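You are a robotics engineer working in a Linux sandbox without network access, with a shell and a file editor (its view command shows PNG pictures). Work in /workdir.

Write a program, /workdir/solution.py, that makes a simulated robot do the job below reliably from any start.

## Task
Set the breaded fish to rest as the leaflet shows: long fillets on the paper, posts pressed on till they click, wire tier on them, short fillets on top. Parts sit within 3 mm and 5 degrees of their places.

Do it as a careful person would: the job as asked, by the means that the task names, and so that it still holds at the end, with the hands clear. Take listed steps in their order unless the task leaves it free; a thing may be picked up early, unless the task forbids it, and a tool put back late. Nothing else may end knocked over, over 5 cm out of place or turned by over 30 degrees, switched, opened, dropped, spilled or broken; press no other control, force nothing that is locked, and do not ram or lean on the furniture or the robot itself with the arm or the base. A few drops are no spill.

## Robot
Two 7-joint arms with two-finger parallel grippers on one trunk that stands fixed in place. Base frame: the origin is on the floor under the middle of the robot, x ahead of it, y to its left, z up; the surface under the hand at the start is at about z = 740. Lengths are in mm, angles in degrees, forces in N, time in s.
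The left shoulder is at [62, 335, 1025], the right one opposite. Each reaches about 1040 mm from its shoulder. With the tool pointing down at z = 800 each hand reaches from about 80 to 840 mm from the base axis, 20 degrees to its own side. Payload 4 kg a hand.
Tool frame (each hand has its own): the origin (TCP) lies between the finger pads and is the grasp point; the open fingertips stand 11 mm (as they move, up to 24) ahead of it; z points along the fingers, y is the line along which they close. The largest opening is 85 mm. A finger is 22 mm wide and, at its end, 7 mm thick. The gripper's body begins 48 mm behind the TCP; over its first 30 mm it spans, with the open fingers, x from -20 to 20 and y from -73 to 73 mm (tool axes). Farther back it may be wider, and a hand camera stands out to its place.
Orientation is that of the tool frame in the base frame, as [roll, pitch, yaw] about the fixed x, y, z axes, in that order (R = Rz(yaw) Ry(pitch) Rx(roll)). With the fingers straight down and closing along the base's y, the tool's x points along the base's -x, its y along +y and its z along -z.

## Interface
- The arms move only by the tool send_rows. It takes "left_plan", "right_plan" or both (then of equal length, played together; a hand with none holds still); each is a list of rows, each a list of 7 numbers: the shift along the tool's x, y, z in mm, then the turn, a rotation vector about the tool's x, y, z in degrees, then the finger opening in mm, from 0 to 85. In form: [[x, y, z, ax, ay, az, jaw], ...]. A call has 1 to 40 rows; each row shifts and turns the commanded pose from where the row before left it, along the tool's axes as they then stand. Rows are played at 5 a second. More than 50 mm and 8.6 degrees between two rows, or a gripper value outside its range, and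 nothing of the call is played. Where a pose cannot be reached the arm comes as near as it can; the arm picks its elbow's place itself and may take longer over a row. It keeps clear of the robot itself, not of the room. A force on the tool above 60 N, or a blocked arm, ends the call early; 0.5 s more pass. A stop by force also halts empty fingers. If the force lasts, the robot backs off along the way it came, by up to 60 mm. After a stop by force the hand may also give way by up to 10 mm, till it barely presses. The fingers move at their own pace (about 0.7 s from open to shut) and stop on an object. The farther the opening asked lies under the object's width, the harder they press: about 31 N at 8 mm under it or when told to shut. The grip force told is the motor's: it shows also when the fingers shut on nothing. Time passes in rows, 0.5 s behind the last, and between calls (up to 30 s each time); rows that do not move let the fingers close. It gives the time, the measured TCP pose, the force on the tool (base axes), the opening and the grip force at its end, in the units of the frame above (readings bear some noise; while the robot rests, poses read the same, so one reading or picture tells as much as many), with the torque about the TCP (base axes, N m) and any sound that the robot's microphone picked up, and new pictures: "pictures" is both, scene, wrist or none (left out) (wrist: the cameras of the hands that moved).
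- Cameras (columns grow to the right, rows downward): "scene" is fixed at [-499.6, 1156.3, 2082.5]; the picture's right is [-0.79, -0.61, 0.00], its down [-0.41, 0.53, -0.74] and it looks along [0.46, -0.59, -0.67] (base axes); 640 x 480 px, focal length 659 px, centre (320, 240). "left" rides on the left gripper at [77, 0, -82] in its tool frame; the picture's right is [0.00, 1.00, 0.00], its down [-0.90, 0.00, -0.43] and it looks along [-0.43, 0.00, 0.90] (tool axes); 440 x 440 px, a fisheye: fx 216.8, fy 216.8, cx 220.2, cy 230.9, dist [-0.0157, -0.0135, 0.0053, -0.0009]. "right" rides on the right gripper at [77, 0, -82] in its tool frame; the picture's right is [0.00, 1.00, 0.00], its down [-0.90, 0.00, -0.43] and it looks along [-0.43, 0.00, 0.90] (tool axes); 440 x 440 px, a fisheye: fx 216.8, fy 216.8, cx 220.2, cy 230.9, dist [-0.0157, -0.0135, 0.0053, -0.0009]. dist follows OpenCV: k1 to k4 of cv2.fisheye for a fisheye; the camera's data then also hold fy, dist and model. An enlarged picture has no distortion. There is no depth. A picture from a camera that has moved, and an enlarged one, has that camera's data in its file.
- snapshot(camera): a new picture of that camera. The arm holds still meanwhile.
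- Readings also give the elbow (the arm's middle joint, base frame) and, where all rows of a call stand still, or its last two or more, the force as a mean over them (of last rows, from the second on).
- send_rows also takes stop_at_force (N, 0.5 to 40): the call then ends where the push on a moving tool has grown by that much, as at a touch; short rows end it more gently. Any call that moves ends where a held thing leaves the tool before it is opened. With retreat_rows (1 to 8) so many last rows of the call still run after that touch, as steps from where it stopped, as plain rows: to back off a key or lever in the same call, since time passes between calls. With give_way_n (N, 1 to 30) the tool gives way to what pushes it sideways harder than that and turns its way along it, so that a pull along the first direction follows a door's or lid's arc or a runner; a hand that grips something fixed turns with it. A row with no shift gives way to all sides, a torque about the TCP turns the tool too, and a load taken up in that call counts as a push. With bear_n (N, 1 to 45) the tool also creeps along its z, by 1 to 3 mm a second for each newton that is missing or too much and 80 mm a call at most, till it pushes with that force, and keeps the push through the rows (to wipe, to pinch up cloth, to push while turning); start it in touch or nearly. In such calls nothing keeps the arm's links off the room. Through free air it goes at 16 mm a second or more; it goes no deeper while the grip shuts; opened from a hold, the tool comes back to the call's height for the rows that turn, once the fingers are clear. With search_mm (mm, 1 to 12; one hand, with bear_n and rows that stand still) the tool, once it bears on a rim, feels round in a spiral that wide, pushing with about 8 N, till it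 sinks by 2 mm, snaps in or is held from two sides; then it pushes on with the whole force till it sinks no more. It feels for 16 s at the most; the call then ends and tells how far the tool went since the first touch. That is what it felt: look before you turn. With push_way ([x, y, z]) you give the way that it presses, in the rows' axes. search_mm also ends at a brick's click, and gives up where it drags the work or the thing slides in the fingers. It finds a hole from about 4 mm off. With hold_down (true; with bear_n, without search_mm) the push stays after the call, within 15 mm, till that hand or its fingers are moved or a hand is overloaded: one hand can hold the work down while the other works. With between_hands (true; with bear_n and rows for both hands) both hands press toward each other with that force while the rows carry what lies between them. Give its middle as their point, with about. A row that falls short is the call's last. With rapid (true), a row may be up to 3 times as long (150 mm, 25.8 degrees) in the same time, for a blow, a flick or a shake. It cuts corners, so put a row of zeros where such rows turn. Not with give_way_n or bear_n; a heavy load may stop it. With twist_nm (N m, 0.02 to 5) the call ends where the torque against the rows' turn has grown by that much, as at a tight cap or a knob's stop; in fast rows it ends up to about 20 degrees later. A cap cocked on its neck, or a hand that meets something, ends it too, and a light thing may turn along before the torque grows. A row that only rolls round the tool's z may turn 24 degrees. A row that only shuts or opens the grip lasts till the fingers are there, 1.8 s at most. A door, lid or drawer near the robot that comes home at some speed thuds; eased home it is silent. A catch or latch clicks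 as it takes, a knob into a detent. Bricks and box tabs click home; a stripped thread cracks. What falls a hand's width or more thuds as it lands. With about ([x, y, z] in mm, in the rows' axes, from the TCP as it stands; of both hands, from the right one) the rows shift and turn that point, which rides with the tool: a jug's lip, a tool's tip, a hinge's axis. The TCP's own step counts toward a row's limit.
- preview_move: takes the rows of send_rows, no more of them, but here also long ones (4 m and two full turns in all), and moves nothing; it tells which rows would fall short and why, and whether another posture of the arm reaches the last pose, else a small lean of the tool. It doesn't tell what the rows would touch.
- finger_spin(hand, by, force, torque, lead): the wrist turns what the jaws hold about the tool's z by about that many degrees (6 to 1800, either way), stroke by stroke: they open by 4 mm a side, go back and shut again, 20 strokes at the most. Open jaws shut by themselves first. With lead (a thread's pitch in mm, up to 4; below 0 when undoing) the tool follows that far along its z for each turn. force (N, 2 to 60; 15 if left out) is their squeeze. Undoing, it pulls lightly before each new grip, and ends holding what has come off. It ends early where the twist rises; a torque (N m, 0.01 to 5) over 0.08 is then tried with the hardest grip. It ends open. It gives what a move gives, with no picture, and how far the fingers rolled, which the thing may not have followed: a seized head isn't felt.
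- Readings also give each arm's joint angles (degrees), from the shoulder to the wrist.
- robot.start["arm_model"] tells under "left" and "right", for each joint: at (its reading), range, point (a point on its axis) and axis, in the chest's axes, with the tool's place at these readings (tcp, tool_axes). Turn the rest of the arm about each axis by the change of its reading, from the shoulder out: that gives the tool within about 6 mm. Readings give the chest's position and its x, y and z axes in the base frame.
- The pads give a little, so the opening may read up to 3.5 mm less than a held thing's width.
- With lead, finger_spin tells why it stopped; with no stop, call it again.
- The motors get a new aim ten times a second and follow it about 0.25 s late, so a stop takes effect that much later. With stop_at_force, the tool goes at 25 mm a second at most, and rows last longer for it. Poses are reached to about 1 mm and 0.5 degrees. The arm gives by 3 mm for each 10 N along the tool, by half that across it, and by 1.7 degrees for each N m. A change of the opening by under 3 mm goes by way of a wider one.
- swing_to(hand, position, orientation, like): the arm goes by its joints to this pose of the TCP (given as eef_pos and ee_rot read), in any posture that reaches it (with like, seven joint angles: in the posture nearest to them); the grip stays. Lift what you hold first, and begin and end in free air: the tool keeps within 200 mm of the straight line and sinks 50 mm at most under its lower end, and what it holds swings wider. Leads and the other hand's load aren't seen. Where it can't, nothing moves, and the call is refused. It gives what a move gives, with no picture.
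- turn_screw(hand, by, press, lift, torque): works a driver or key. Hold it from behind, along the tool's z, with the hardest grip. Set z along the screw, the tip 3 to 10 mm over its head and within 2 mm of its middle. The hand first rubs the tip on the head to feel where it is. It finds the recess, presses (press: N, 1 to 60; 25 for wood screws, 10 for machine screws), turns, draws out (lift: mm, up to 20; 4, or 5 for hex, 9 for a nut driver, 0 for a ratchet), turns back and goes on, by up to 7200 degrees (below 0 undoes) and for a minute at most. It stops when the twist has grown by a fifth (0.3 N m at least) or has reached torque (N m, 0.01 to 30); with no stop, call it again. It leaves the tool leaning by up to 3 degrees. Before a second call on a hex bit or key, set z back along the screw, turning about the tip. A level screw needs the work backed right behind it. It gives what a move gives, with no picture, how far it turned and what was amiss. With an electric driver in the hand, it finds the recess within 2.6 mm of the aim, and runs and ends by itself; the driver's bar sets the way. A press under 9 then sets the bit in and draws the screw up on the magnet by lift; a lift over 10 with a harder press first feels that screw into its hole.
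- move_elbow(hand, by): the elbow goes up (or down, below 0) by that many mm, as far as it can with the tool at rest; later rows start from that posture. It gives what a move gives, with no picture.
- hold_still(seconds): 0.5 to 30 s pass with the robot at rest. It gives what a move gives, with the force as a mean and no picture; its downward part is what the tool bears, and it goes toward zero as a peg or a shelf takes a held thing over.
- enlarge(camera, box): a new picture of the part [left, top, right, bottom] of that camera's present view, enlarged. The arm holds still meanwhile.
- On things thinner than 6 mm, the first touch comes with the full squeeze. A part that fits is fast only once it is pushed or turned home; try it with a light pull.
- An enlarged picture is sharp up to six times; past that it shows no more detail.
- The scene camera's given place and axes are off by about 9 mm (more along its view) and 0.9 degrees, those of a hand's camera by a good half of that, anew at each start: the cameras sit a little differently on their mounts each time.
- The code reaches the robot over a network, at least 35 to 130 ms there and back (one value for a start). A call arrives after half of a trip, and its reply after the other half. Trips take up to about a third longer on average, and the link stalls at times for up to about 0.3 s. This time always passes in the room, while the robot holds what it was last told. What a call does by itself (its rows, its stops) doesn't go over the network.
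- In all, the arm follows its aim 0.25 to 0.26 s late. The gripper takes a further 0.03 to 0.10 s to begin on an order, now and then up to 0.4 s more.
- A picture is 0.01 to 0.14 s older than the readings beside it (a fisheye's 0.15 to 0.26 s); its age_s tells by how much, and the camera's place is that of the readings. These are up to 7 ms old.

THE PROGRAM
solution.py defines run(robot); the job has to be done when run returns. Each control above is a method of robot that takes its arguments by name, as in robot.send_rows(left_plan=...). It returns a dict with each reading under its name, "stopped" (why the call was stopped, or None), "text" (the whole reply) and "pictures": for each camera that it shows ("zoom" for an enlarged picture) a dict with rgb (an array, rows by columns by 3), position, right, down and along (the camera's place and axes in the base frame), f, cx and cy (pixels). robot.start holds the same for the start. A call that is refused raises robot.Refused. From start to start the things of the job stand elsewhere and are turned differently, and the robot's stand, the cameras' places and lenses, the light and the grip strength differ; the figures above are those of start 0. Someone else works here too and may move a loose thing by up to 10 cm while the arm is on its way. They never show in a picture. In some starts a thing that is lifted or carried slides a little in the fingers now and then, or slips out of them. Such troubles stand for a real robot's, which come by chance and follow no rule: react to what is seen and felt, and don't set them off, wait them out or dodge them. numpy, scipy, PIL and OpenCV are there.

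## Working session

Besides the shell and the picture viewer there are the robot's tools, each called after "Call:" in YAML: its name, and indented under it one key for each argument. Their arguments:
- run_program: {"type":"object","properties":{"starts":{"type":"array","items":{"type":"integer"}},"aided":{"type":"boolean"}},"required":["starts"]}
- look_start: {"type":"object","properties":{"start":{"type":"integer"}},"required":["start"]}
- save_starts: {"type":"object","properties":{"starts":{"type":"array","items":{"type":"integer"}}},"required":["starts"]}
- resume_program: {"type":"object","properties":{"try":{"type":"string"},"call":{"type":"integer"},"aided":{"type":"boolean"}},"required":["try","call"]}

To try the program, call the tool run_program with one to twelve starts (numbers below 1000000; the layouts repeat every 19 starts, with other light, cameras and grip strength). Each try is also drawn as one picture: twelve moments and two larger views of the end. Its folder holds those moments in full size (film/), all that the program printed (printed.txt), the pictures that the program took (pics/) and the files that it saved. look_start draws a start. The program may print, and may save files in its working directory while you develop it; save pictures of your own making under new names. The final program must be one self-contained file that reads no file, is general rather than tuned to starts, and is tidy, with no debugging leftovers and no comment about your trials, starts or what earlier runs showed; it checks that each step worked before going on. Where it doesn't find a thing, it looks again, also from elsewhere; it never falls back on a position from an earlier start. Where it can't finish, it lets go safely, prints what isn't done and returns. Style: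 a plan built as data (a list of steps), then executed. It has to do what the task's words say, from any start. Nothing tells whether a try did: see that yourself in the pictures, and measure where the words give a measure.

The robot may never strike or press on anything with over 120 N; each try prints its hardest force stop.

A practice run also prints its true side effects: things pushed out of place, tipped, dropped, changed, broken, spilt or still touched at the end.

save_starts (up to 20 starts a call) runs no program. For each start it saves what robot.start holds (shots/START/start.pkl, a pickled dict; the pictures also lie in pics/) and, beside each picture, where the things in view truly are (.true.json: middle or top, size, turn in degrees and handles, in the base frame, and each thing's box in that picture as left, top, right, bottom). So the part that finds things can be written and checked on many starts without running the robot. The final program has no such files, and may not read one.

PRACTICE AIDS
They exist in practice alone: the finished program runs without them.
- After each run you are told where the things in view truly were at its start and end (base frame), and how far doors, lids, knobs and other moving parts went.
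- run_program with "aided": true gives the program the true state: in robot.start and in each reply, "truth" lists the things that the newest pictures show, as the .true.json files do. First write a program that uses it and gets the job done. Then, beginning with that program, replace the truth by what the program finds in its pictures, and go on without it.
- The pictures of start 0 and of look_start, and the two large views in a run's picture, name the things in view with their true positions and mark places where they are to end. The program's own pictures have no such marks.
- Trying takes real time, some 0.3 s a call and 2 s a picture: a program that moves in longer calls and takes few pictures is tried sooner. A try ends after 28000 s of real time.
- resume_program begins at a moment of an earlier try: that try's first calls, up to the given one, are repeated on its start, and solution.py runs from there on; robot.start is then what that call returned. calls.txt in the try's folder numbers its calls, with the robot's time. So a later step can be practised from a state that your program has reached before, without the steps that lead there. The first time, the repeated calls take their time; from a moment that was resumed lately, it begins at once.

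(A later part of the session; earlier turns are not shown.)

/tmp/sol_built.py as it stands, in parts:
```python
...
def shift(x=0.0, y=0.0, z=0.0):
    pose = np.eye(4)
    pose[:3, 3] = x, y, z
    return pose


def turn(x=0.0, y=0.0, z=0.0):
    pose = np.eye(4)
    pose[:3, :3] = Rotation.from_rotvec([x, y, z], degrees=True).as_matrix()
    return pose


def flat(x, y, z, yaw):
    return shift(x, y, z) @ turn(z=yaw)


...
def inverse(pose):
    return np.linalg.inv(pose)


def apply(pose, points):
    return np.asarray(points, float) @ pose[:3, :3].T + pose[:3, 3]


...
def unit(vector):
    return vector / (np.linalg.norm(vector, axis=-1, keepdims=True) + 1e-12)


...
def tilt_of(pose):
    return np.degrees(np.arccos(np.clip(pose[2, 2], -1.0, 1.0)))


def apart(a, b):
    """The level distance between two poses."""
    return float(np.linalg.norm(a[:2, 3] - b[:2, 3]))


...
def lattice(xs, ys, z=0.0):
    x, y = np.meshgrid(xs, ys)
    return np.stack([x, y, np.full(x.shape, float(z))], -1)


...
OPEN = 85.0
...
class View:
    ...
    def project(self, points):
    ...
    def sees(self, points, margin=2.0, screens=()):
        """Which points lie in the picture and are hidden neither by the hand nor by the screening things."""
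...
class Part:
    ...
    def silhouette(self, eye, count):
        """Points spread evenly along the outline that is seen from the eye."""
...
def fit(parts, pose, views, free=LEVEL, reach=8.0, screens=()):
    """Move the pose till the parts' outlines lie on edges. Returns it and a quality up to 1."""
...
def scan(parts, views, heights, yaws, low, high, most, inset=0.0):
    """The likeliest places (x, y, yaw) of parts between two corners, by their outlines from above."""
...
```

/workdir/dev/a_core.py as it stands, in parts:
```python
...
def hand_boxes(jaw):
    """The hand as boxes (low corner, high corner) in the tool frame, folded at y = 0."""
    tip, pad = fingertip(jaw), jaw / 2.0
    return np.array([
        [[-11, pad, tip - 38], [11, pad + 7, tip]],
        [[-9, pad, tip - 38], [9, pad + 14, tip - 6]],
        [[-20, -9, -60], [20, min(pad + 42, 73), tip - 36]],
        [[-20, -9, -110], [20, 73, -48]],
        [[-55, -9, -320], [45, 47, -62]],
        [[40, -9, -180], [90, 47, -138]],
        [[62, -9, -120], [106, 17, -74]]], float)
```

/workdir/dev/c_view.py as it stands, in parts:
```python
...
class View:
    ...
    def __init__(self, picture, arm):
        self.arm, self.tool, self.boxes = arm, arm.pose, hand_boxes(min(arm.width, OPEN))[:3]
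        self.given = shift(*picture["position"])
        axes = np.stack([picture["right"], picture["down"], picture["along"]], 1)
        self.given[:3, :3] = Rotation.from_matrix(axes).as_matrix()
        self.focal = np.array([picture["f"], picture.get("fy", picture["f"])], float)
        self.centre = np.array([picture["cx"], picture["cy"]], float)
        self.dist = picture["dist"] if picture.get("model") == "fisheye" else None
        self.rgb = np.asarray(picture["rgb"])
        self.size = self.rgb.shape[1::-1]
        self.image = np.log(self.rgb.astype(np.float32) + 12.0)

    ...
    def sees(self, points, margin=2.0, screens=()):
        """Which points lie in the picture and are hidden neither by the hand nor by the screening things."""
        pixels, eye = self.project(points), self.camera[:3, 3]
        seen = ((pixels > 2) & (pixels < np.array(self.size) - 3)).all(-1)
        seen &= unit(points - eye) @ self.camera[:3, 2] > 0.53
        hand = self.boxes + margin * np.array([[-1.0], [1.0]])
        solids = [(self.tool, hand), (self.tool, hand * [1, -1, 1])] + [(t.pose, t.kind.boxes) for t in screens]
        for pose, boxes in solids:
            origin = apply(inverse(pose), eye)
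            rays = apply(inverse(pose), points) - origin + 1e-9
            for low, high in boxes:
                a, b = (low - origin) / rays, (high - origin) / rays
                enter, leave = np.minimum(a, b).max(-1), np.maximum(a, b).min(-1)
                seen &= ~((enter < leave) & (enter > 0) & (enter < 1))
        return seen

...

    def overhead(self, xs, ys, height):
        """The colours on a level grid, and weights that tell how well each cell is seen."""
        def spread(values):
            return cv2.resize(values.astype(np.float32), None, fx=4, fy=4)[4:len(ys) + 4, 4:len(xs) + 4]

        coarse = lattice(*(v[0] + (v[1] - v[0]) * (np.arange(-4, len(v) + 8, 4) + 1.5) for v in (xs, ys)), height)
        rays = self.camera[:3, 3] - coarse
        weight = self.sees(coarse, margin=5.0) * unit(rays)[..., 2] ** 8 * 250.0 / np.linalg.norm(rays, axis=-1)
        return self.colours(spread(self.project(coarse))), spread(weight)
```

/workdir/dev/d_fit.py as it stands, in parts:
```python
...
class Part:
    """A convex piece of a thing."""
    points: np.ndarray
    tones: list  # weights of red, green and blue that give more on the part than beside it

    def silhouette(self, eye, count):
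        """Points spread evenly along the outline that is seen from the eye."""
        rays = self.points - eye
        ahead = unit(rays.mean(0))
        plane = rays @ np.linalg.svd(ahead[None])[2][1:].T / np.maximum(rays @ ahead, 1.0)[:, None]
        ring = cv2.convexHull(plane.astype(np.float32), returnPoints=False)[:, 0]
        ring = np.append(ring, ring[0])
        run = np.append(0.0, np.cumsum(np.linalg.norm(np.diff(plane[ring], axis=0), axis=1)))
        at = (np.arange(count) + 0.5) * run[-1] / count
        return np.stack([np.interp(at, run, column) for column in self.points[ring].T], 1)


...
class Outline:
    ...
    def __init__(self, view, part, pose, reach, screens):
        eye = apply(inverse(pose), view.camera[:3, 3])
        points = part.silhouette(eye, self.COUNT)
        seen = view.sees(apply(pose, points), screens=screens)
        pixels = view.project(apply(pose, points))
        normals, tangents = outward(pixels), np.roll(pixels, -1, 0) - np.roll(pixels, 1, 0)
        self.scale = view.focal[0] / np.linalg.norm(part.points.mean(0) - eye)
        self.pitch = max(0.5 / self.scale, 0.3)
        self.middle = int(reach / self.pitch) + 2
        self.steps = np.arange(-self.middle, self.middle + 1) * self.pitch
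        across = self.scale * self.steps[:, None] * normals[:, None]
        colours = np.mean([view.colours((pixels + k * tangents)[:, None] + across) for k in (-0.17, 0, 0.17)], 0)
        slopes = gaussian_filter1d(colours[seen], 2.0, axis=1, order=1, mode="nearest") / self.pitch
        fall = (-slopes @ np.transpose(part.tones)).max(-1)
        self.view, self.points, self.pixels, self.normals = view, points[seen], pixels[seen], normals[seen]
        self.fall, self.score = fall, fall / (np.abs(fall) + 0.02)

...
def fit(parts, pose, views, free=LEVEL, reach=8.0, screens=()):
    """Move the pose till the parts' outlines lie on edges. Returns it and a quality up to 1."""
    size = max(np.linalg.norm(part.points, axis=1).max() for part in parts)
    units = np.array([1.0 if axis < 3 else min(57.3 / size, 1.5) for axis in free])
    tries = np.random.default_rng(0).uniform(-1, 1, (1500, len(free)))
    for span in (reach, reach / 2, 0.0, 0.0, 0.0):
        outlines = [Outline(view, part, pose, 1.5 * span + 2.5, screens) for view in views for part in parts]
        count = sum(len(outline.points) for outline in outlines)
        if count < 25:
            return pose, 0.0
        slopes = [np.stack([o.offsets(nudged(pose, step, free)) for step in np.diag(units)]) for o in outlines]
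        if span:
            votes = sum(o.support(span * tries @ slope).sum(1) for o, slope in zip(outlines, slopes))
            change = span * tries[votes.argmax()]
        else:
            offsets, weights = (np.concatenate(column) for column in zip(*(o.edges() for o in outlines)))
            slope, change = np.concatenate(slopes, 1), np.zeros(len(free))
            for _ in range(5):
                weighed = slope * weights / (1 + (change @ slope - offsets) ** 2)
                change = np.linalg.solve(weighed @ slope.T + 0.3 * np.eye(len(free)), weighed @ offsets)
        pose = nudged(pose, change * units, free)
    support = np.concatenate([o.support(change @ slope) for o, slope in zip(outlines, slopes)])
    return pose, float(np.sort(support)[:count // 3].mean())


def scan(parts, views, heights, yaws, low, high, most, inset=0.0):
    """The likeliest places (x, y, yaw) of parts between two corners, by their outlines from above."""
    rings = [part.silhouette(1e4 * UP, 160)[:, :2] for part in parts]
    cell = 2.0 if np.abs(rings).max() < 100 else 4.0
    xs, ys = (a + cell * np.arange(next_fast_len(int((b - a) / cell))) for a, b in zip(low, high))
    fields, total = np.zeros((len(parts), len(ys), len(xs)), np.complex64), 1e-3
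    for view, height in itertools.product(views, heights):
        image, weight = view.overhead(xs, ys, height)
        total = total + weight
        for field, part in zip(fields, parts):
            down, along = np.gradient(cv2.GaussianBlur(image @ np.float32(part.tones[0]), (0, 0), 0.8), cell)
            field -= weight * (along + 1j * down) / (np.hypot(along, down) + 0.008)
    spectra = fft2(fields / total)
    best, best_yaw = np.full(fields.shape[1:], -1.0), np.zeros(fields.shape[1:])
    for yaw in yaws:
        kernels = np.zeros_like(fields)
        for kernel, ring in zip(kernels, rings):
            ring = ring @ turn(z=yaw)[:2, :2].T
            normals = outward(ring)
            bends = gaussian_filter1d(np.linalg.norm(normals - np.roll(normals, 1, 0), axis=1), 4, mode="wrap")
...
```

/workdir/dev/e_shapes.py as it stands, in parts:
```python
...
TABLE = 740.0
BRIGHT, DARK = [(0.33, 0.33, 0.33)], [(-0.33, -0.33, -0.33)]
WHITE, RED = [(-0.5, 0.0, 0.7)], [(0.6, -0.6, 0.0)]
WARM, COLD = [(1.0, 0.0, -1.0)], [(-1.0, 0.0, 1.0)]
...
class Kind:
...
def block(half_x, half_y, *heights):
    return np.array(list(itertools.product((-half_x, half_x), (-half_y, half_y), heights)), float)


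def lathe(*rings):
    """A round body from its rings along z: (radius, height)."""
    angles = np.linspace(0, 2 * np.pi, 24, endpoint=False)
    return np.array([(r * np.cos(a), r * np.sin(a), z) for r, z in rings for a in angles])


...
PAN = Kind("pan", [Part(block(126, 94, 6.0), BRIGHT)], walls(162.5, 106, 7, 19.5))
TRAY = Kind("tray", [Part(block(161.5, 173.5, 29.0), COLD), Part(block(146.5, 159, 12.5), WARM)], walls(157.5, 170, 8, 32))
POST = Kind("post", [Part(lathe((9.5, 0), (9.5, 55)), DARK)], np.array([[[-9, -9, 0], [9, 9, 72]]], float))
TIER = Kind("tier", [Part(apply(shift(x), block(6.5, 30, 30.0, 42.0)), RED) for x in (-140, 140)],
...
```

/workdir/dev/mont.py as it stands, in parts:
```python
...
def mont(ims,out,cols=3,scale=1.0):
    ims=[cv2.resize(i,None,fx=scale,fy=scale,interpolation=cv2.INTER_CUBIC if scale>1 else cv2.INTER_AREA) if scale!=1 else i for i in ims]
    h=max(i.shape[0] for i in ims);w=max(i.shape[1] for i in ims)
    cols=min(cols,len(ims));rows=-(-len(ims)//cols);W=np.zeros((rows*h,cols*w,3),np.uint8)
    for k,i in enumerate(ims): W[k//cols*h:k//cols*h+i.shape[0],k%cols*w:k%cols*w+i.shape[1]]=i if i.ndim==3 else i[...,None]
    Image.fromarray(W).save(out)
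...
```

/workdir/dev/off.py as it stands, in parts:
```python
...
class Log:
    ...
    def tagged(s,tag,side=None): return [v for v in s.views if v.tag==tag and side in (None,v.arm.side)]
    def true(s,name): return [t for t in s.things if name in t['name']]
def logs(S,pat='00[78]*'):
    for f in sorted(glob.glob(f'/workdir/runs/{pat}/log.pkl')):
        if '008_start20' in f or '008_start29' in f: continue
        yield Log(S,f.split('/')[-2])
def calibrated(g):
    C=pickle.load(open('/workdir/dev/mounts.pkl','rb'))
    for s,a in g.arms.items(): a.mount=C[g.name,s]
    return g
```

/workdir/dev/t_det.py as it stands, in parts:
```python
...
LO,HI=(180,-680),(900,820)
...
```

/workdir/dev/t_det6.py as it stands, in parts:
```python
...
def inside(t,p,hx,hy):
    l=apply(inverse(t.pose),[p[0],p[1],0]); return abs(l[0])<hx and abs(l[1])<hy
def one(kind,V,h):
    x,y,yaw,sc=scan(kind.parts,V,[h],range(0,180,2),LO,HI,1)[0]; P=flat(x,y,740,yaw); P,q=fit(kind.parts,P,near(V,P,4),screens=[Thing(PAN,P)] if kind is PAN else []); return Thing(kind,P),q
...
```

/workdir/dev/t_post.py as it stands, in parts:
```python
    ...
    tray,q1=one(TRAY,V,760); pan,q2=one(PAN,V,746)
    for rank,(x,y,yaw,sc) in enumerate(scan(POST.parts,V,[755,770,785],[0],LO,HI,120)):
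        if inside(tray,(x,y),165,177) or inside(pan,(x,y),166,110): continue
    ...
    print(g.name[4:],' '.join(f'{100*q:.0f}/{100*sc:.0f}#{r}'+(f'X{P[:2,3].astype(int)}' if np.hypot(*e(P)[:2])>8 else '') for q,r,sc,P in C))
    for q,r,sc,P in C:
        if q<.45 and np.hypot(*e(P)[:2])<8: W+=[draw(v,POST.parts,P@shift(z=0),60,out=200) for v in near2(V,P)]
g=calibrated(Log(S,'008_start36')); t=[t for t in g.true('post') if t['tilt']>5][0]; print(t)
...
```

View /workdir/my/c.png

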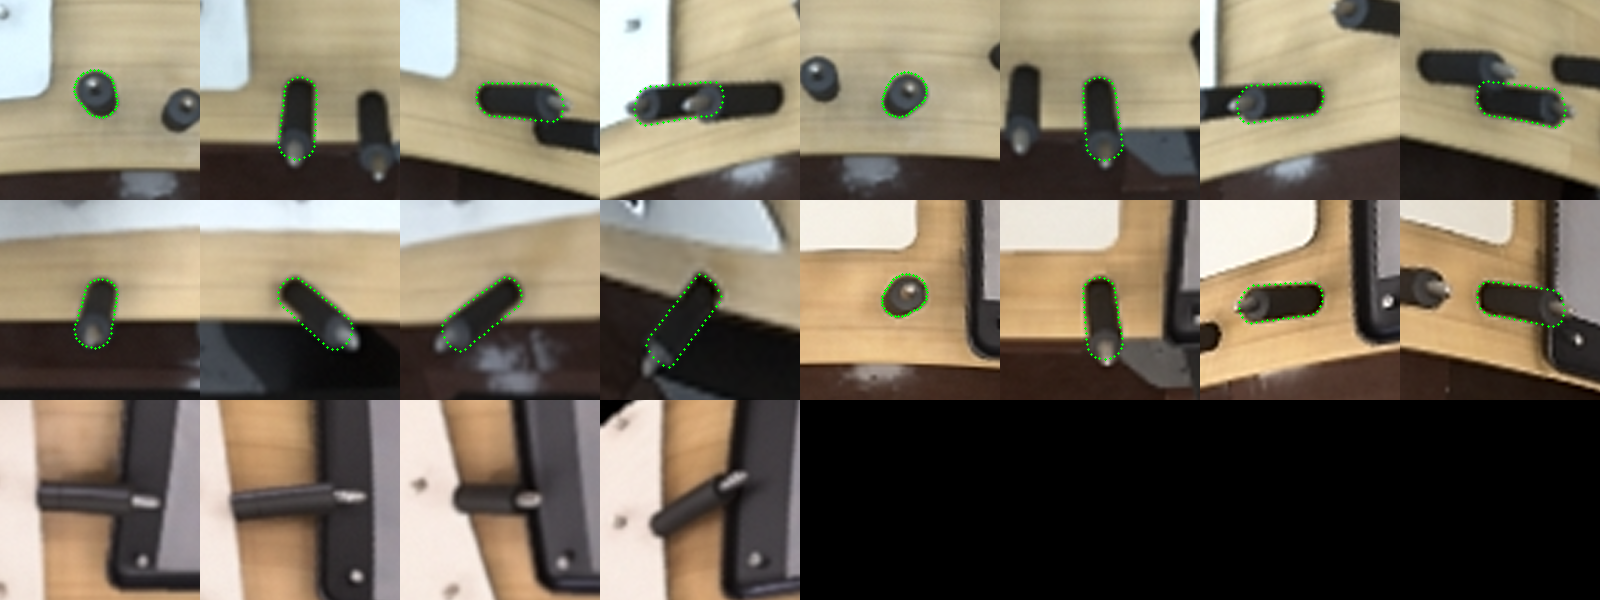

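```bash
cd /workdir/dev; cat > t_b.py <<'E'
from t_det6 import *
def masked(v):
    th,ph=np.meshgrid(np.radians(np.arange(0,62,.25)),np.radians(np.arange(0,360,.25)))
    P=apply(v.camera,300*np.stack([np.sin(th)*np.cos(ph),np.sin(th)*np.sin(ph),np.cos(th)],-1)); s=v.sees(P); u=np.clip(v.project(P)[s].round().astype(int),0,439)
    m=np.zeros((440,440),np.uint8); m[u[:,1],u[:,0]]=1; m=cv2.morphologyEx(m,cv2.MORPH_CLOSE,np.ones((3,3)))
    im=(255*(v.rgb/255.)**.6).astype(np.uint8); cv2.drawContours(im,cv2.findContours(m,1,1)[0],-1,(0,255,0),1); return im[200:]
W=[]
for n in ('007_start4','008_start36'):
    g=calibrated(Log(S,n)); W.append(masked(g.tagged('survey')[0]))
g=calibrated(Log(S,'009_start19')); W+=[masked(g.tagged('hover')[0]),masked(g.tagged('held')[1])]
mont(W,'/workdir/my/c.png',2,1.7)
E
python3 t_b.py
```

```text
(no output)
```

View /workdir/my/c.png

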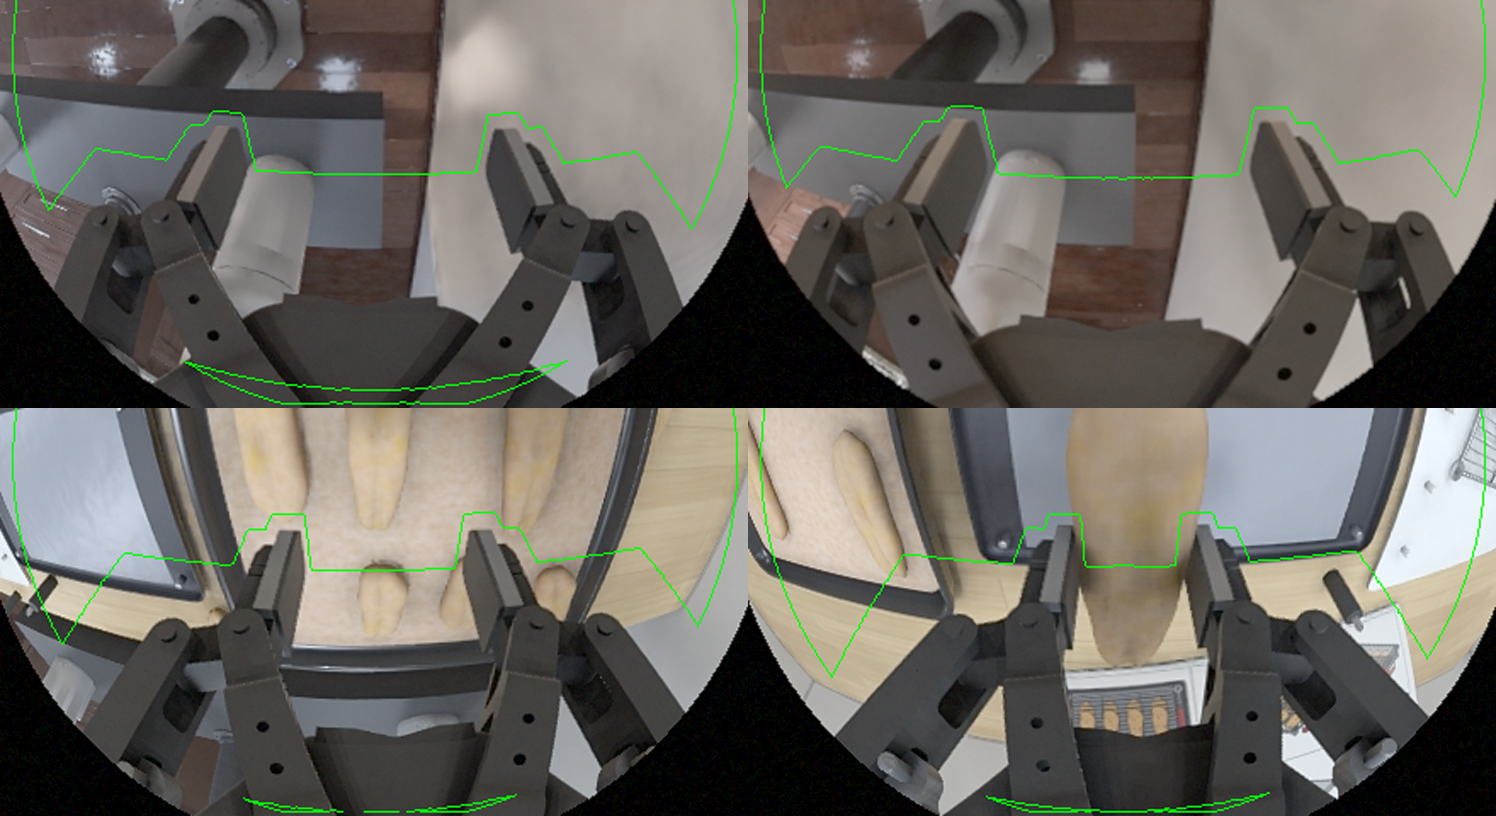

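```bash
cd /workdir/dev; python3 - <<'E'
s=open('a_core.py').read()
s=s.replace("[[-20, -9, -60], [20, min(pad + 42, 73), tip - 36]],","[[-19, pad - 3, -60], [19, min(pad + 42, 73), tip - 38]],")
open('a_core.py','w').write(s)
s=open('c_view.py').read()
s=s.replace("hand_boxes(min(arm.width, OPEN))[:3]","hand_boxes(min(arm.width, OPEN))[:4]").replace("self.sees(coarse, margin=5.0)","self.sees(coarse, margin=6.0)")
open('c_view.py','w').write(s)
s=open('d_fit.py').read()
s=s.replace("np.complex64), 1e-3","np.complex64), 0.04 * len(heights)")
s=s.replace('''    tones: list  # weights of red, green and blue that give more on the part than beside it
''','''    tones: list             # weights of red, green and blue that give more on the part than beside it
    contrast: float = 0.02  # the fall in tone per mm that makes a fair edge
    hazy: float = 0.0       # the share of its outline that may show no edge
''')
s=s.replace("fall / (np.abs(fall) + 0.02)","fall / (np.abs(fall) + part.contrast)")
s=s.replace('''    return pose, float(np.sort(support)[:count // 3].mean())
''','''    skipped = int(parts[0].hazy * count)
    return pose, float(np.sort(support)[skipped:skipped + count // 3].mean())
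''').replace("np.hypot(along, down) + 0.008","np.hypot(along, down) + 0.4 * part.contrast")
open('d_fit.py','w').write(s)
s=open('e_shapes.py').read()
s=s.replace("Part(lathe((9.5, 0), (9.5, 55)), DARK)","Part(lathe((9.5, 0), (9.5, 55)), DARK, 0.1, 0.35)")
open('e_shapes.py','w').write(s)
s=open('t_post.py').read()
s=s[:s.index("    for q,r,sc,P in C:\n")]
open('t_post.py','w').write(s)
E
export OMP_NUM_THREADS=1 OPENBLAS_NUM_THREADS=1; timeout 550 python3 -u t_post.py
```

```text
start4 68/54#0 66/49#1 66/48#2 7/46#3X[ 386 -502] 66/43#4 11/34#19X[ 385 -325] 1/32#24X[ 338 -502]
start8 70/54#0 65/51#1 65/51#2 67/48#3 7/42#4X[ 385 -489] 16/40#5X[696 597] 9/34#10X[384  40]
start19 64/50#0 63/50#1 65/49#2 38/40#4 22/38#7X[391 333] 35/37#8X[782 333] 21/36#10X[431 325]
start21 62/52#0 63/49#1 65/49#2 63/47#3 6/38#26X[ 285 -517] 4/35#35X[ 285 -176] 22/34#42X[587 616]
start22 60/64#0 62/53#1 61/51#2 60/51#3 13/44#7X[621 337] 29/40#10X[633 407] 32/39#13X[634 438]
start25 58/56#0 56/52#1 59/50#2 57/50#3 4/38#22X[ 289 -481] 11/33#44X[648 670] 17/32#47X[661 636]
start26 70/59#0 67/49#1 68/46#2 66/46#3 6/43#5X[ 337 -512] 17/38#25X[336 -17] 11/37#29X[338  87]
start31 62/58#0 61/54#1 59/53#2 60/49#3 19/38#5X[734 300] 18/38#6X[706  36] 21/33#18X[418 427]
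start32 61/59#0 63/53#1 62/50#2 61/46#3 6/41#7X[ 286 -499] 4/34#31X[ 290 -170] 6/32#35X[289 287]
start33 71/71#0 69/48#1 66/46#2 6/44#3X[ 385 -514] 69/43#4 19/38#6X[ 605 -469] 1/33#22X[ 346 -515]
start35 65/50#0 63/49#1 66/47#2 67/46#3 36/42#4X[797 307] 23/40#5X[404 574] 22/39#6X[411 612]
start36 62/60#0 64/50#1 64/49#2 5/43#5X[ 339 -515] 10/38#21X[339  87] 17/37#25X[621 560] 11/37#26X[339 -17]
```

```bash
cd /workdir/dev; cat >> e_shapes.py <<'E'
PIN = Part(lathe((3.5, 55), (3.5, 66), (1.0, 72)), BRIGHT + DARK + COLD, 0.1)
LEAFLET = Kind("leaflet", [Part(np.array([[x, y, z] for x in (-210, 210) for y, z in ((0, 0), (96, 265))], float), WHITE, 0.02, 0.3)],
               np.array([[[-212, 96 * k / 6, 265 * k / 6], [212, 193 - 96 * k / 6, 265 * (k + 1) / 6]] for k in range(6)], float))
E
cat > t_b.py <<'E'
from t_det6 import *
W=[]
for n in ('008_start19','008_start31'):
    g=calibrated(Log(S,n)); t=g.true('leaflet')[0]; P=flat(*t['centre'][:2],740,t['yaw'])@shift(y=-96.5)
    V=sorted(g.tagged('survey')+g.tagged('calib'),key=lambda v:-v.sees(apply(P,LEAFLET.parts[0].silhouette(np.array([0,-400,300]),80))).mean())[:2]+[g.tagged('survey')[2]]
    for v in V:
        im=v.rgb.copy(); pts=apply(P,LEAFLET.parts[0].silhouette(np.array([0,-400,300]),120))
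        for u in v.project(pts)[v.sees(pts)]: cv2.circle(im,tuple(int(round(x)) for x in u),0,(0,255,0),-1)
        W.append(im[:330])
mont(W,'/workdir/my/c.png',3,1.15)
E
python3 t_b.py
cat > t_ly.py <<'E'
from t_det6 import *
def near2(V,pose,n=4):
    V=[v for v in V if v.sees(apply(pose,block(10,10,0,55))).mean()>.7]; V.sort(key=lambda v:apart(v.camera,pose)); return V[:n]
LY=turn(y=90)@shift(z=-27.5)
for g in logs(S,'008_start3*'):
    calibrated(g); V=g.tagged('survey'); t0=time.time(); C=[]
    tray,q1=one(TRAY,V,760); pan,q2=one(PAN,V,746)
    for rank,(x,y,yaw,sc) in enumerate(scan([Part(apply(LY,POST.parts[0].points),DARK,.1)],V,[755],range(0,180,10),LO,HI,120,1.)):
        if inside(tray,(x,y),165,177) or inside(pan,(x,y),166,110): continue
        R=[]
        for fl in (0,180):
            P=flat(x,y,753,yaw+fl)@turn(y=-8)@LY; R.append(fit(POST.parts+[PIN],P,near2(V,P),free=(0,1,2,3,4),reach=10,screens=[tray]))
        R.sort(key=lambda r:-r[1]); C.append((R[0][1],R[1][1],rank,sc,R[0][0]))
        if len(C)==8: break
    print(g.name[4:],' '.join(f'{100*q:.0f}/{100*q2:.0f}/{100*sc:.0f}#{r}{apply(P,[0,0,36]).astype(int)}t{tilt_of(P):.0f}' for q,q2,r,sc,P in sorted(C,key=lambda c:-c[0])[:5]))
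E
python3 t_ly.py
```

```text
start31 52/47/35#55[ 420 -413  755]t77 39/38/35#51[ 358 -408  758]t75 30/20/35#54[748 275 760]t74 27/21/35#48[701  59 763]t83 24/24/35#53[643 358 744]t93
start32 44/38/43#18[804 101 744]t83 41/22/41#31[811  40 747]t81 31/25/38#37[702 481 756]t84 25/24/37#43[ 290 -309  745]t94 22/15/38#40[373 366 760]t89
start33 53/47/36#48[ 620 -458  766]t80 36/23/36#41[435 240 753]t84 13/13/35#56[ 386 -498  738]t92 11/6/34#65[ 256 -523  758]t78 11/7/43#15[ 357 -528  741]t94
start35 31/26/40#22[752  44 769]t79 30/24/39#28[734 100 752]t90 29/18/35#42[646 246 759]t72 28/24/40#24[687 549 751]t89 24/10/37#34[727  13 740]t91
start36 33/12/34#73[830 -21 742]t86 30/28/33#76[337 439 739]t91 24/22/33#75[338 681 740]t92 15/15/35#69[ 338 -516  738]t91 9/8/46#7[ 310 -527  745]t91
```

View /workdir/my/c.png

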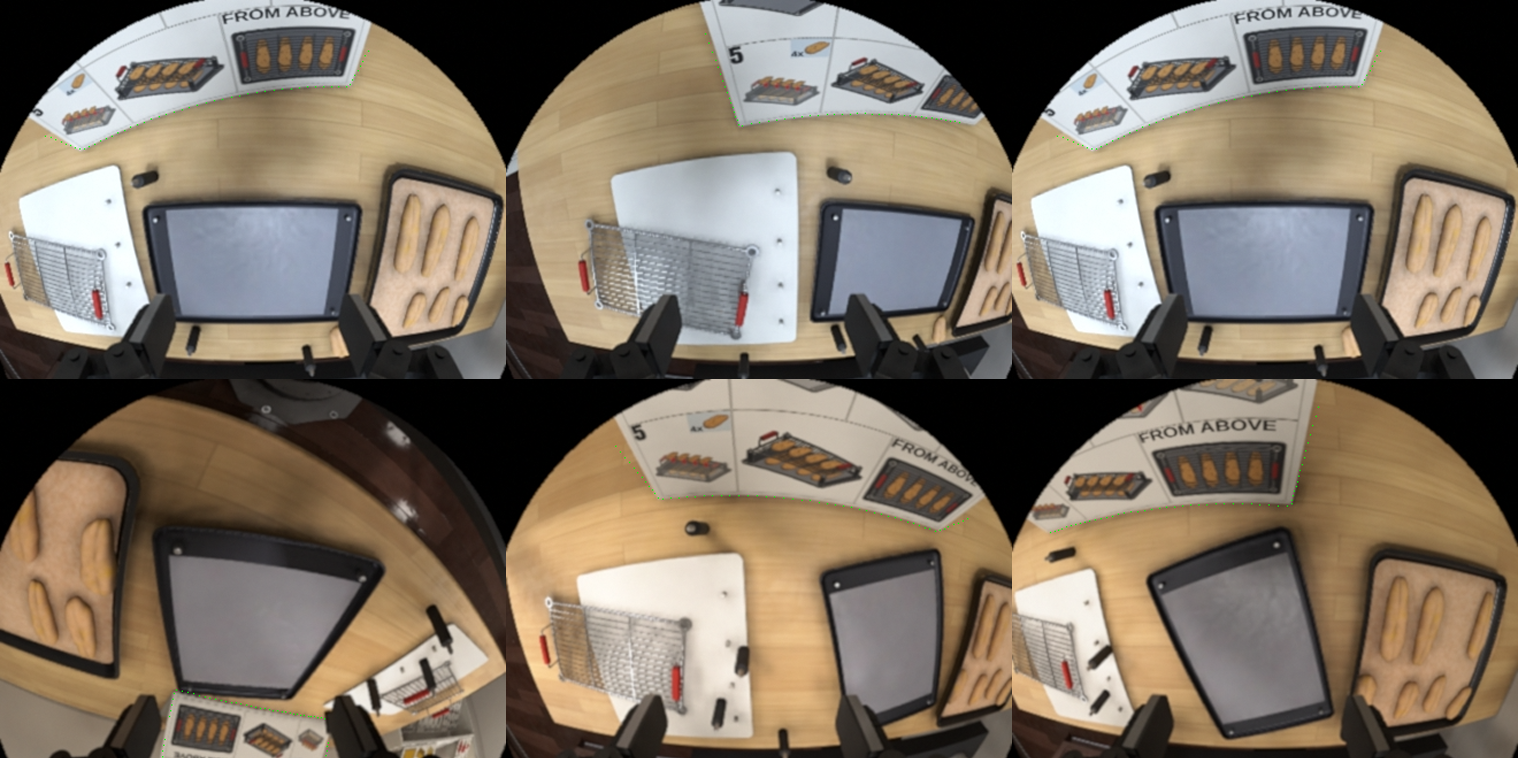

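```bash
cd /workdir/dev; python3 - <<'E'
s=open('c_view.py').read()
s=s.replace('''        hand = self.boxes + margin * np.array([[-1.0], [1.0]])
        solids = [(self.tool, hand), (self.tool, hand * [1, -1, 1])] + [(t.pose, t.kind.boxes) for t in screens]
''','''        solids = [(self.tool, self.boxes), (self.tool @ np.diag([1, -1, 1, 1]), self.boxes)]
        solids += [(thing.pose, thing.kind.boxes) for thing in screens]
''').replace("(low - origin) / rays, (high - origin) / rays","(low - margin - origin) / rays, (high + margin - origin) / rays")
s=s.replace("def overhead(self, xs, ys, height):","def overhead(self, xs, ys, height, screens):")
s=s.replace('''        weight = self.sees(coarse, margin=6.0) * unit(rays)[..., 2] ** 8 * 250.0 / np.linalg.norm(rays, axis=-1)
''','''        weight = self.sees(coarse, 6.0, screens) * unit(rays)[..., 2] ** 8 * 250.0 / np.linalg.norm(rays, axis=-1)
''')
open('c_view.py','w').write(s)
s=open('d_fit.py').read()
s=s.replace("most, inset=0.0):","most, inset=0.0, screens=()):").replace("view.overhead(xs, ys, height)","view.overhead(xs, ys, height, screens)")
open('d_fit.py','w').write(s)
s=open('e_shapes.py').read()
s=s.replace("WHITE, 0.02, 0.3","COLD, 0.02, 0.3").replace("WHITE, RED = [(-0.5, 0.0, 0.7)], [(0.6, -0.6, 0.0)]","RED = [(0.6, -0.6, 0.0)]")
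open('e_shapes.py','w').write(s)
s=open('t_ly.py').read()
s=s.replace("LO,HI,120,1.)","LO,HI,8,1.,[tray,pan])").replace("        if inside(tray,(x,y),165,177) or inside(pan,(x,y),166,110): continue\n","")
open('t_ly.py','w').write(s)
s=open('t_post.py').read()
s=s.replace("LO,HI,120)","LO,HI,8,0,[tray,pan])").replace("        if inside(tray,(x,y),165,177) or inside(pan,(x,y),166,110): continue\n","")
open('t_post.py','w').write(s)
E
cat > t_b.py <<'E'
from t_det6 import *
for n in ('008_start19','008_start31','008_start35'):
    g=calibrated(Log(S,n)); t=g.true('leaflet')[0]; P=flat(*t['centre'][:2],740,t['yaw'])@shift(y=-96.5)
    V=g.tagged('survey')+g.tagged('calib')
    for top in (96,120,150,180):
        pt=Part(np.array([[x, y, z] for x in (-210, 210) for y, z in ((0, 0), (top, 265))], float), COLD,.02,.0)
        Q,q=fit([pt],P,V,reach=5); print(n,top,round(q,2),(inverse(P)@Q)[:2,3])
for g in logs(S):
    V=g.tagged('survey'); calibrated(g)
    c=scan([Part(block(210,15,0),COLD)],V,[745],range(-120,-59,3),(550,-500),(1000,700),3); print(g.name,np.array(c).round(2).tolist(),[(t['centre'],t['yaw']) for t in g.true('leaflet')])
E
export OMP_NUM_THREADS=1 OPENBLAS_NUM_THREADS=1; python3 t_ly.py; python3 t_post.py; python3 t_b.py
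```

```text
start31 62/44/38#5[ 559 -413  750]t86 61/50/39#4[ 528 -408  759]t87 53/48/40#3[ 422 -413  751]t88 44/40/41#0[ 332 -410  756]t75 42/40/40#2[ 348 -410  755]t81
start32 44/38/43#1[804 101 744]t83 41/22/41#4[811  40 747]t81 31/25/38#5[702 481 756]t84 25/24/37#7[ 290 -309  745]t94 22/15/38#6[373 366 760]t89
start33 70/69/39#6[ 442 -314  754]t90 69/68/40#5[ 442 -295  754]t90 68/67/41#3[ 442 -278  754]t88 55/43/41#1[ 442 -231  755]t88 55/34/41#2[ 442 -257  754]t88
start35 40/37/37#6[ 340 -358  753]t76 31/26/40#0[752  44 769]t79 30/24/39#4[734 100 752]t90 28/24/40#1[687 549 751]t89 24/10/37#5[727  13 740]t91
start36 64/64/39#3[ 549 -145  758]t89 61/60/40#1[ 484 -144  756]t89 61/61/39#6[ 465 -144  756]t90 61/59/39#4[ 519 -144  756]t89 60/59/40#2[ 457 -144  756]t89
start4 68/54#0 66/49#1 66/48#2 7/46#3X[ 386 -502] 66/43#4 17/36#5X[ 436 -318] 20/35#6X[705 210]
start8 70/54#0 65/51#1 65/51#2 67/48#3 7/42#4X[ 385 -489] 16/40#5X[696 597] 32/37#6X[ 443 -326]
start19 64/50#0 63/50#1 65/49#2 38/40#3 5/39#4X[ 299 -446] 22/38#5X[391 333] 11/37#6X[ 614 -163]
start21 62/52#0 63/49#1 65/49#2 63/47#3 26/44#4X[ 668 -443] 26/42#5X[ 671 -158] 11/41#6X[ 355 -445]
start22 60/64#0 62/53#1 61/51#2 60/51#3 13/44#4X[621 337] 22/43#5X[ 672 -158] 35/43#6X[ 668 -444]
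start25 58/56#0 56/52#1 59/50#2 57/50#3 10/41#4X[ 348 -331] 49/41#5X[ 675 -234] 48/41#6X[674 -66]
start26 70/59#0 67/49#1 68/46#2 66/46#3 6/43#4X[ 337 -512] 19/41#5X[ 720 -157] 12/40#6X[ 717 -446]
start31 62/58#0 61/54#1 59/53#2 60/49#3 19/38#4X[734 300] 18/38#5X[706  36] 9/37#6X[ 308 -396]
start32 61/59#0 63/53#1 62/50#2 61/46#3 41/42#4X[ 673 -115] 6/41#5X[ 286 -499] 45/40#6X[ 676 -263]
start33 71/71#0 69/48#1 66/46#2 6/44#3X[ 385 -514] 69/43#4 20/39#5X[ 605 -469] 18/38#6X[ 767 -446]
start35 65/50#0 63/49#1 66/47#2 67/46#3 36/42#4X[797 307] 23/40#5X[404 574] 22/39#6X[411 612]
start36 62/60#0 64/50#1 64/49#2 5/43#3X[ 339 -515] 21/42#4X[ 720 -156] 32/42#5X[667  25] 19/40#6X[ 716 -442]
008_start19 96 0.49 [1.2 2.1]
008_start19 120 0.52 [0.9 1.9]
008_start19 150 0.5 [-0.   1.7]
008_start19 180 0.4 [-1.1  1.9]
008_start31 96 0.24 [0.6 2.4]
008_start31 120 0.34 [1.1 2.4]
008_start31 150 0.23 [1.2 2.1]
008_start31 180 0.23 [2.6 2.3]
008_start35 96 0.41 [1.9 0.6]
008_start35 120 0.47 [1.3 0.5]
008_start35 150 0.5 [0.6 0.2]
008_start35 180 0.4 [-0.2  0.2]
007_start4 [[778.0, -312.0, -90.0, 0.44], [782.0, -196.0, -90.0, 0.43], [782.0, -248.0, -90.0, 0.42]] []
007_start8 [[778.0, -260.0, -90.0, 0.43], [778.0, -220.0, -90.0, 0.4], [782.0, -148.0, -90.0, 0.39]] []
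008_start19 [[726.0, 124.0, -81.0, 0.48], [718.0, 160.0, -81.0, 0.42], [730.0, 88.0, -81.0, 0.41]] [([805.0, 139.0, 873.0], -80.0)]
008_start21 [[766.0, 0.0, -99.0, 0.45], [678.0, -340.0, -90.0, 0.4], [678.0, -284.0, -90.0, 0.39]] []
008_start22 [[770.0, -16.0, -99.0, 0.48], [762.0, -52.0, -99.0, 0.41], [654.0, 324.0, -90.0, 0.41]] []
008_start25 [[774.0, 136.0, -81.0, 0.43], [778.0, 100.0, -84.0, 0.37], [770.0, 176.0, -84.0, 0.37]] []
008_start26 [[730.0, -360.0, -90.0, 0.41], [826.0, 24.0, -93.0, 0.39], [730.0, -320.0, -90.0, 0.39]] []
008_start31 [[706.0, 224.0, -93.0, 0.54], [710.0, 260.0, -93.0, 0.46], [702.0, 188.0, -93.0, 0.45]] [([787.0, 218.0, 873.0], -93.0)]
008_start32 [[774.0, 104.0, -93.0, 0.47], [774.0, 64.0, -93.0, 0.38], [778.0, 140.0, -93.0, 0.38]] []
008_start33 [[782.0, -360.0, -90.0, 0.4], [782.0, -256.0, -90.0, 0.39], [778.0, -208.0, -87.0, 0.38]] []
008_start35 [[714.0, 104.0, -87.0, 0.5], [710.0, 140.0, -87.0, 0.46], [718.0, 64.0, -84.0, 0.42]] [([794.0, 114.0, 873.0], -86.0)]
008_start36 [[730.0, -360.0, -90.0, 0.43], [730.0, -256.0, -90.0, 0.41], [730.0, -216.0, -90.0, 0.41]] []
```

```bash
cd /workdir/dev; cat >> d_fit.py <<'E'
def dark_spots(views, low, high, known):
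    """The middles (x, y) of small things that look black from every side, but for known black places."""
    cell = 2.0
    xs, ys = (np.arange(a, b, cell) for a, b in zip(low, high))
    images, weights = zip(*(view.overhead(xs, ys, TABLE + 16.0, ()) for view in views))
    useful = np.array(weights) > np.maximum(0.15 * np.max(weights, 0), 0.01)
    red = np.where(useful, np.array(images)[..., 0], 0.0).max(0)
    red = cv2.GaussianBlur(np.where(useful.any(0), red, np.median(red[red > 0])).astype(np.float32), (0, 0), 1.0)
    disc = lambda size: cv2.getStructuringElement(cv2.MORPH_ELLIPSE, (size, size))
    darkness = cv2.morphologyEx(red, cv2.MORPH_BLACKHAT, disc(17)) * ~known(lattice(xs, ys))
    spots = cv2.morphologyEx((darkness > 0.5).astype(np.uint8), cv2.MORPH_OPEN, disc(5))
    count, labels, _, middles = cv2.connectedComponentsWithStats(spots)
    order = sorted(range(1, count), key=lambda label: -darkness[labels == label].mean())
    return [np.array(low) + cell * middles[label] for label in order]


E
sed -i 's/((0, 0), (96, 265))/((0, 0), (130, 265))/; s/96 \* k \/ 6, 265 \* k/130 * k \/ 6, 265 * k/; s/193 - 96 \* k/193 - 63 * k/' e_shapes.py
cat > t_ly.py <<'E'
from t_det6 import *
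def near2(V,pose,n=4):
    V=[v for v in V if v.sees(apply(pose,block(10,10,0,55))).mean()>.7]; V.sort(key=lambda v:apart(v.camera,pose)); return V[:n]
LY=turn(y=90)@shift(z=-27.5)
def within(t,P,hx,hy): return (abs(apply(inverse(t.pose),P)[...,:2])<[hx,hy]).all(-1)
for g in logs(S):
    calibrated(g); V=g.tagged('survey'); t0=time.time(); C=[]
    tray,q1=one(TRAY,V,760); pan,q2=one(PAN,V,746)
    known=lambda P:(within(tray,P,166,178)&~within(tray,P,141,154))|(within(pan,P,167,111)&~within(pan,P,122,90))
    out=[]
    for x,y in dark_spots(V,LO,HI,known)[:8]:
        P=flat(x,y,743,0); P,q=fit(POST.parts,P,near2(V,P),free=(0,1,2),reach=8,screens=[tray])
        def e(P):
            return min(np.hypot(*(apply(P,[0,0,36])[:2]-t['centre'][:2])) for t in g.true('post'))
        s=f'{100*q:.0f}'+('' if e(P)<3 else f'X({x:.0f},{y:.0f})')
        if q<.45:
            R=[fit(POST.parts+[PIN],P0,near2(V,P0),free=(0,1,2,3,4),reach=12,screens=[tray]) for P0 in (flat(x,y,753,yaw)@turn(y=-8)@LY for yaw in range(0,360,30))]
            R.sort(key=lambda r:-r[1]); P,q=R[0]; s+=f'[ly {100*q:.0f} e{e(P):.0f} t{tilt_of(P):.0f} rev {100*max([r[1] for r in R if r[0][:3,2]@P[:3,2]<0]):.0f}]'
        out.append(s)
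    print(g.name[4:],*out,round(time.time()-t0))
E
export OMP_NUM_THREADS=1 OPENBLAS_NUM_THREADS=1; python3 t_ly.py
```

```text
start4 68 68 66 2X(182,-438)[ly 17 e905 t89 rev 13] 2X(184,-511)[ly 8 e959 t83 rev 6] 66 2X(320,-203)[ly 9 e646 t75 rev 8] 3X(301,-340)[ly 10 e760 t80 rev 8] 8
start8 67 70 65 65 3X(211,-495)[ly 8 e759 t71 rev 6] 1X(312,-326)[ly 19 e572 t95 rev 11] 3X(318,-143)[ly 12 e378 t90 rev 10] 1X(280,-142)[ly 12 e401 t77 rev 9] 8
start19 65 64 38[ly 24 e8 t83 rev 24] 63 4X(244,568)[ly 29 e246 t93 rev 26] 3X(238,281)[ly 28 e68 t68 rev 23] 24X(767,64)[ly 38 e218 t77 rev 32] 0X(831,-41)[ly 0 e332 t82 rev 0] 7
start21 63 64 63 3X(288,-174)[ly 24 e271 t90 rev 24] 8X(280,-346)[ly 28 e438 t83 rev 25] 0X(768,815)[ly 0 e582 t82 rev 0] 62 0X(832,60)[ly 39 e176 t75 rev 22] 7
start22 60 60 62 61 0X(832,53)[ly 40 e316 t77 rev 34] 5X(289,-175)[ly 29 e245 t86 rev 25] 0X(760,817)[ly 44 e530 t76 rev 42] 0X(812,-65)[ly 37 e389 t75 rev 24] 5
start25 57 59 57 56 2X(207,-486)[ly 6 e711 t81 rev 6] 1X(268,-149)[ly 27 e356 t90 rev 27] 0X(846,78)[ly 12 e178 t84 rev 0] 0X(839,-22)[ly 7 e237 t81 rev 0] 6
start26 68 66 67 70 2X(332,-352)[ly 24 e522 t94 rev 20] 4X(338,423)[ly 29 e120 t87 rev 25] 0X(842,20)[ly 54 e244 t86 rev 45] 3X(338,644)[ly 27 e326 t93 rev 26] 7
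start31 62 60 61 60 5X(247,562)[ly 28 e243 t94 rev 27] 15X(748,294)[ly 27 e137 t88 rev 20] 15X(704,52)[ly 28 e315 t79 rev 22] 3X(248,546)[ly 29 e228 t93 rev 22] 8
start32 63 61 3X(205,-336)[ly 11 e722 t80 rev 10] 62 4X(293,-172)[ly 26 e531 t98 rev 24] 61 10X(289,-339)[ly 24 e677 t87 rev 24] 23X(812,77)[ly 41 e187 t84 rev 23] 8
start33 69 68 71 1X(336,-357)[ly 9 e556 t94 rev 7] 66 2X(234,817)[ly 11 e511 t95 rev 7] 1X(184,456)[ly 12 e258 t92 rev 11] 6
start35 66 65 37X(797,306)[ly 34 e165 t96 rev 30] 63 67 4X(246,306)[ly 34 e236 t92 rev 31] 2X(247,552)[ly 25 e379 t94 rev 20] 10X(246,801)[ly 32 e597 t93 rev 21] 6
start36 64 64 3X(339,644)[ly 27 e456 t91 rev 27] 9X(339,423)[ly 33 e281 t89 rev 29] 0X(845,73)[ly 0 e157 t82 rev 0] 62 2X(336,-355)[ly 20 e425 t93 rev 19] 5X(337,-37)[ly 32 e103 t92 rev 26] 9
```

```bash
cd /workdir/dev; cat > t_b.py <<'E'
from t_det6 import *
g=calibrated(Log(S,'008_start36')); V=g.tagged('survey')
xs, ys = (np.arange(a, b, 2.) for a, b in zip(LO,HI))
images, weights = zip(*(view.overhead(xs, ys, TABLE + 16.0, ()) for view in V))
useful = np.array(weights) > np.maximum(0.15 * np.max(weights, 0), 0.01)
red = np.where(useful, np.array(images)[..., 0], 0.0).max(0)
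f=lambda a:np.clip(a,0,255).astype(np.uint8).T[::-1,::-1]
mont([f(np.exp(red)-12),f(np.max(weights,0)*300)],'/workdir/my/c.png',2,1)
E
python3 t_b.py
```

```text
(no output)
```

View /workdir/my/c.png

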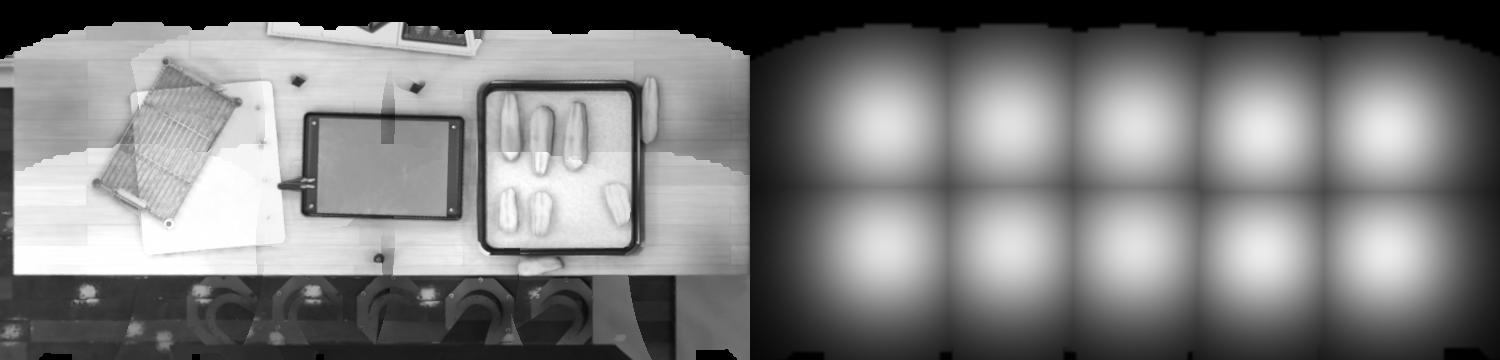

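```bash
cd /workdir/dev; python3 - <<'E'
s=open('d_fit.py').read()
a=s.index('def dark_spots')
s=s[:a]+'''def dark_spots(views, low, high, known):
    """The middles (x, y) of small things that look black from every side, but for known black places."""
    cell = 2.0
    xs, ys = (np.arange(a, b, cell) for a, b in zip(low, high))
    images, weights = zip(*(view.overhead(xs, ys, TABLE + 16.0, ()) for view in views))
    useful = np.array(weights) > np.maximum(0.4 * np.max(weights, 0), 0.01)
    red = np.where(useful, np.array(images)[..., 0], 0.0).max(0)
    usual = np.percentile(red[red > 0], 70)
    red = cv2.GaussianBlur(np.where(red > 0, red, usual).astype(np.float32), (0, 0), 1.0)
    small, large = (cv2.getStructuringElement(cv2.MORPH_ELLIPSE, (size, size)) for size in (4, 17))
    surround = cv2.morphologyEx(red, cv2.MORPH_CLOSE, large)
    darkness = (surround - red) * (surround > usual - 0.9) * ~known(lattice(xs, ys))
    spots = cv2.morphologyEx((darkness > 0.55).astype(np.uint8), cv2.MORPH_OPEN, small)
    count, labels, _, middles = cv2.connectedComponentsWithStats(spots)
    order = sorted(range(1, count), key=lambda label: -darkness[labels == label].sum())
    return [np.array(low) + cell * middles[label] for label in order]


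'''
open('d_fit.py','w').write(s)
E
export OMP_NUM_THREADS=1 OPENBLAS_NUM_THREADS=1; python3 t_ly.py
```

```text
start4 66 68 68 66 -0X(244,-394)[ly 5 e839 t92 rev 3] 1X(231,-396)[ly 4 e842 t95 rev 4] 3X(235,816)[ly 12 e669 t87 rev 7] 6
start8 70 67 65 65 1X(207,-316)[ly 10 e588 t69 rev 8] 4
start19 8X(754,13)[ly 27 e229 t96 rev 26] 0X(247,-405)[ly 17 e344 t90 rev 15] 64 63 64 38[ly 24 e8 t82 rev 19] 0X(832,-44)[ly 0 e335 t82 rev 0] 32X(761,104)[ly 42 e166 t84 rev 32] 7
start21 9X(757,-115)[ly 27 e235 t93 rev 25] 0X(836,69)[ly 38 e182 t75 rev 0] 64 64 63 3X(205,773)[ly 12 e584 t86 rev 12] 32X(755,-180)[ly 42 e319 t82 rev 26] 28X(782,-7)[ly 39 e171 t69 rev 31] 6
start22 0X(834,54)[ly 35 e308 t85 rev 34] 9X(764,-163)[ly 29 e433 t90 rev 25] 60 29X(758,-198)[ly 36 e473 t83 rev 21] 62 61 0X(815,-64)[ly 34 e386 t72 rev 25] 5X(761,-110)[ly 25 e408 t76 rev 23] 6
start25 59 57 57 57 0X(843,38)[ly 7 e185 t74 rev 0] 0X(843,8)[ly 10 e214 t81 rev 8] 0X(849,82)[ly 0 e182 t82 rev 0] 0X(844,-50)[ly 0 e271 t82 rev 0] 2
start26 0X(834,-68)[ly 38 e313 t84 rev 17] 66 67 4X(340,424)[ly 27 e112 t89 rev 27] 0X(848,14)[ly 28 e237 t90 rev 24] 2X(340,644)[ly 27 e328 t95 rev 27] 68 17X(338,-23)[ly 33 e191 t91 rev 29] 8
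start31 60 13X(751,297)[ly 27 e137 t86 rev 21] 17X(710,41)[ly 26 e322 t85 rev 21] 62 61 60 19X(710,72)[ly 28 e291 t84 rev 27] 18X(711,100)[ly 27 e293 t91 rev 23] 7
start32 61 62 63 0X(835,-5)[ly 12 e291 t70 rev 0] 5X(206,-335)[ly 11 e718 t92 rev 9] 0X(836,-36)[ly 0 e318 t82 rev 0] 5X(777,-35)[ly 29 e294 t93 rev 24] 28X(791,42)[ly 41 e237 t80 rev 27] 5
start33 69 68 2X(314,-156)[ly 12 e458 t72 rev 9] 66 71 0X(236,-392)[ly 5 e657 t91 rev 5] 19X(604,-468)[ly 45 e486 t84 rev 44] 1X(337,-357)[ly 9 e555 t94 rev 8] 8
start35 3X(197,772)[ly 11 e599 t91 rev 11] 13X(729,2)[ly 31 e260 t93 rev 27] 65 66 7X(249,799)[ly 32 e584 t86 rev 24] 39X(797,308)[ly 39 e175 t70 rev 20] 67 63 5
start36 0X(822,-83)[ly 38 e125 t88 rev 29] 64 4X(341,644)[ly 30 e470 t93 rev 28] 64 0X(848,70)[ly 0 e158 t82 rev 0] 13X(528,243)[ly 61 e1 t66 rev 32] 8X(342,422)[ly 33 e280 t93 rev 28] 0X(841,4)[ly 5 e132 t77 rev 0] 7
```

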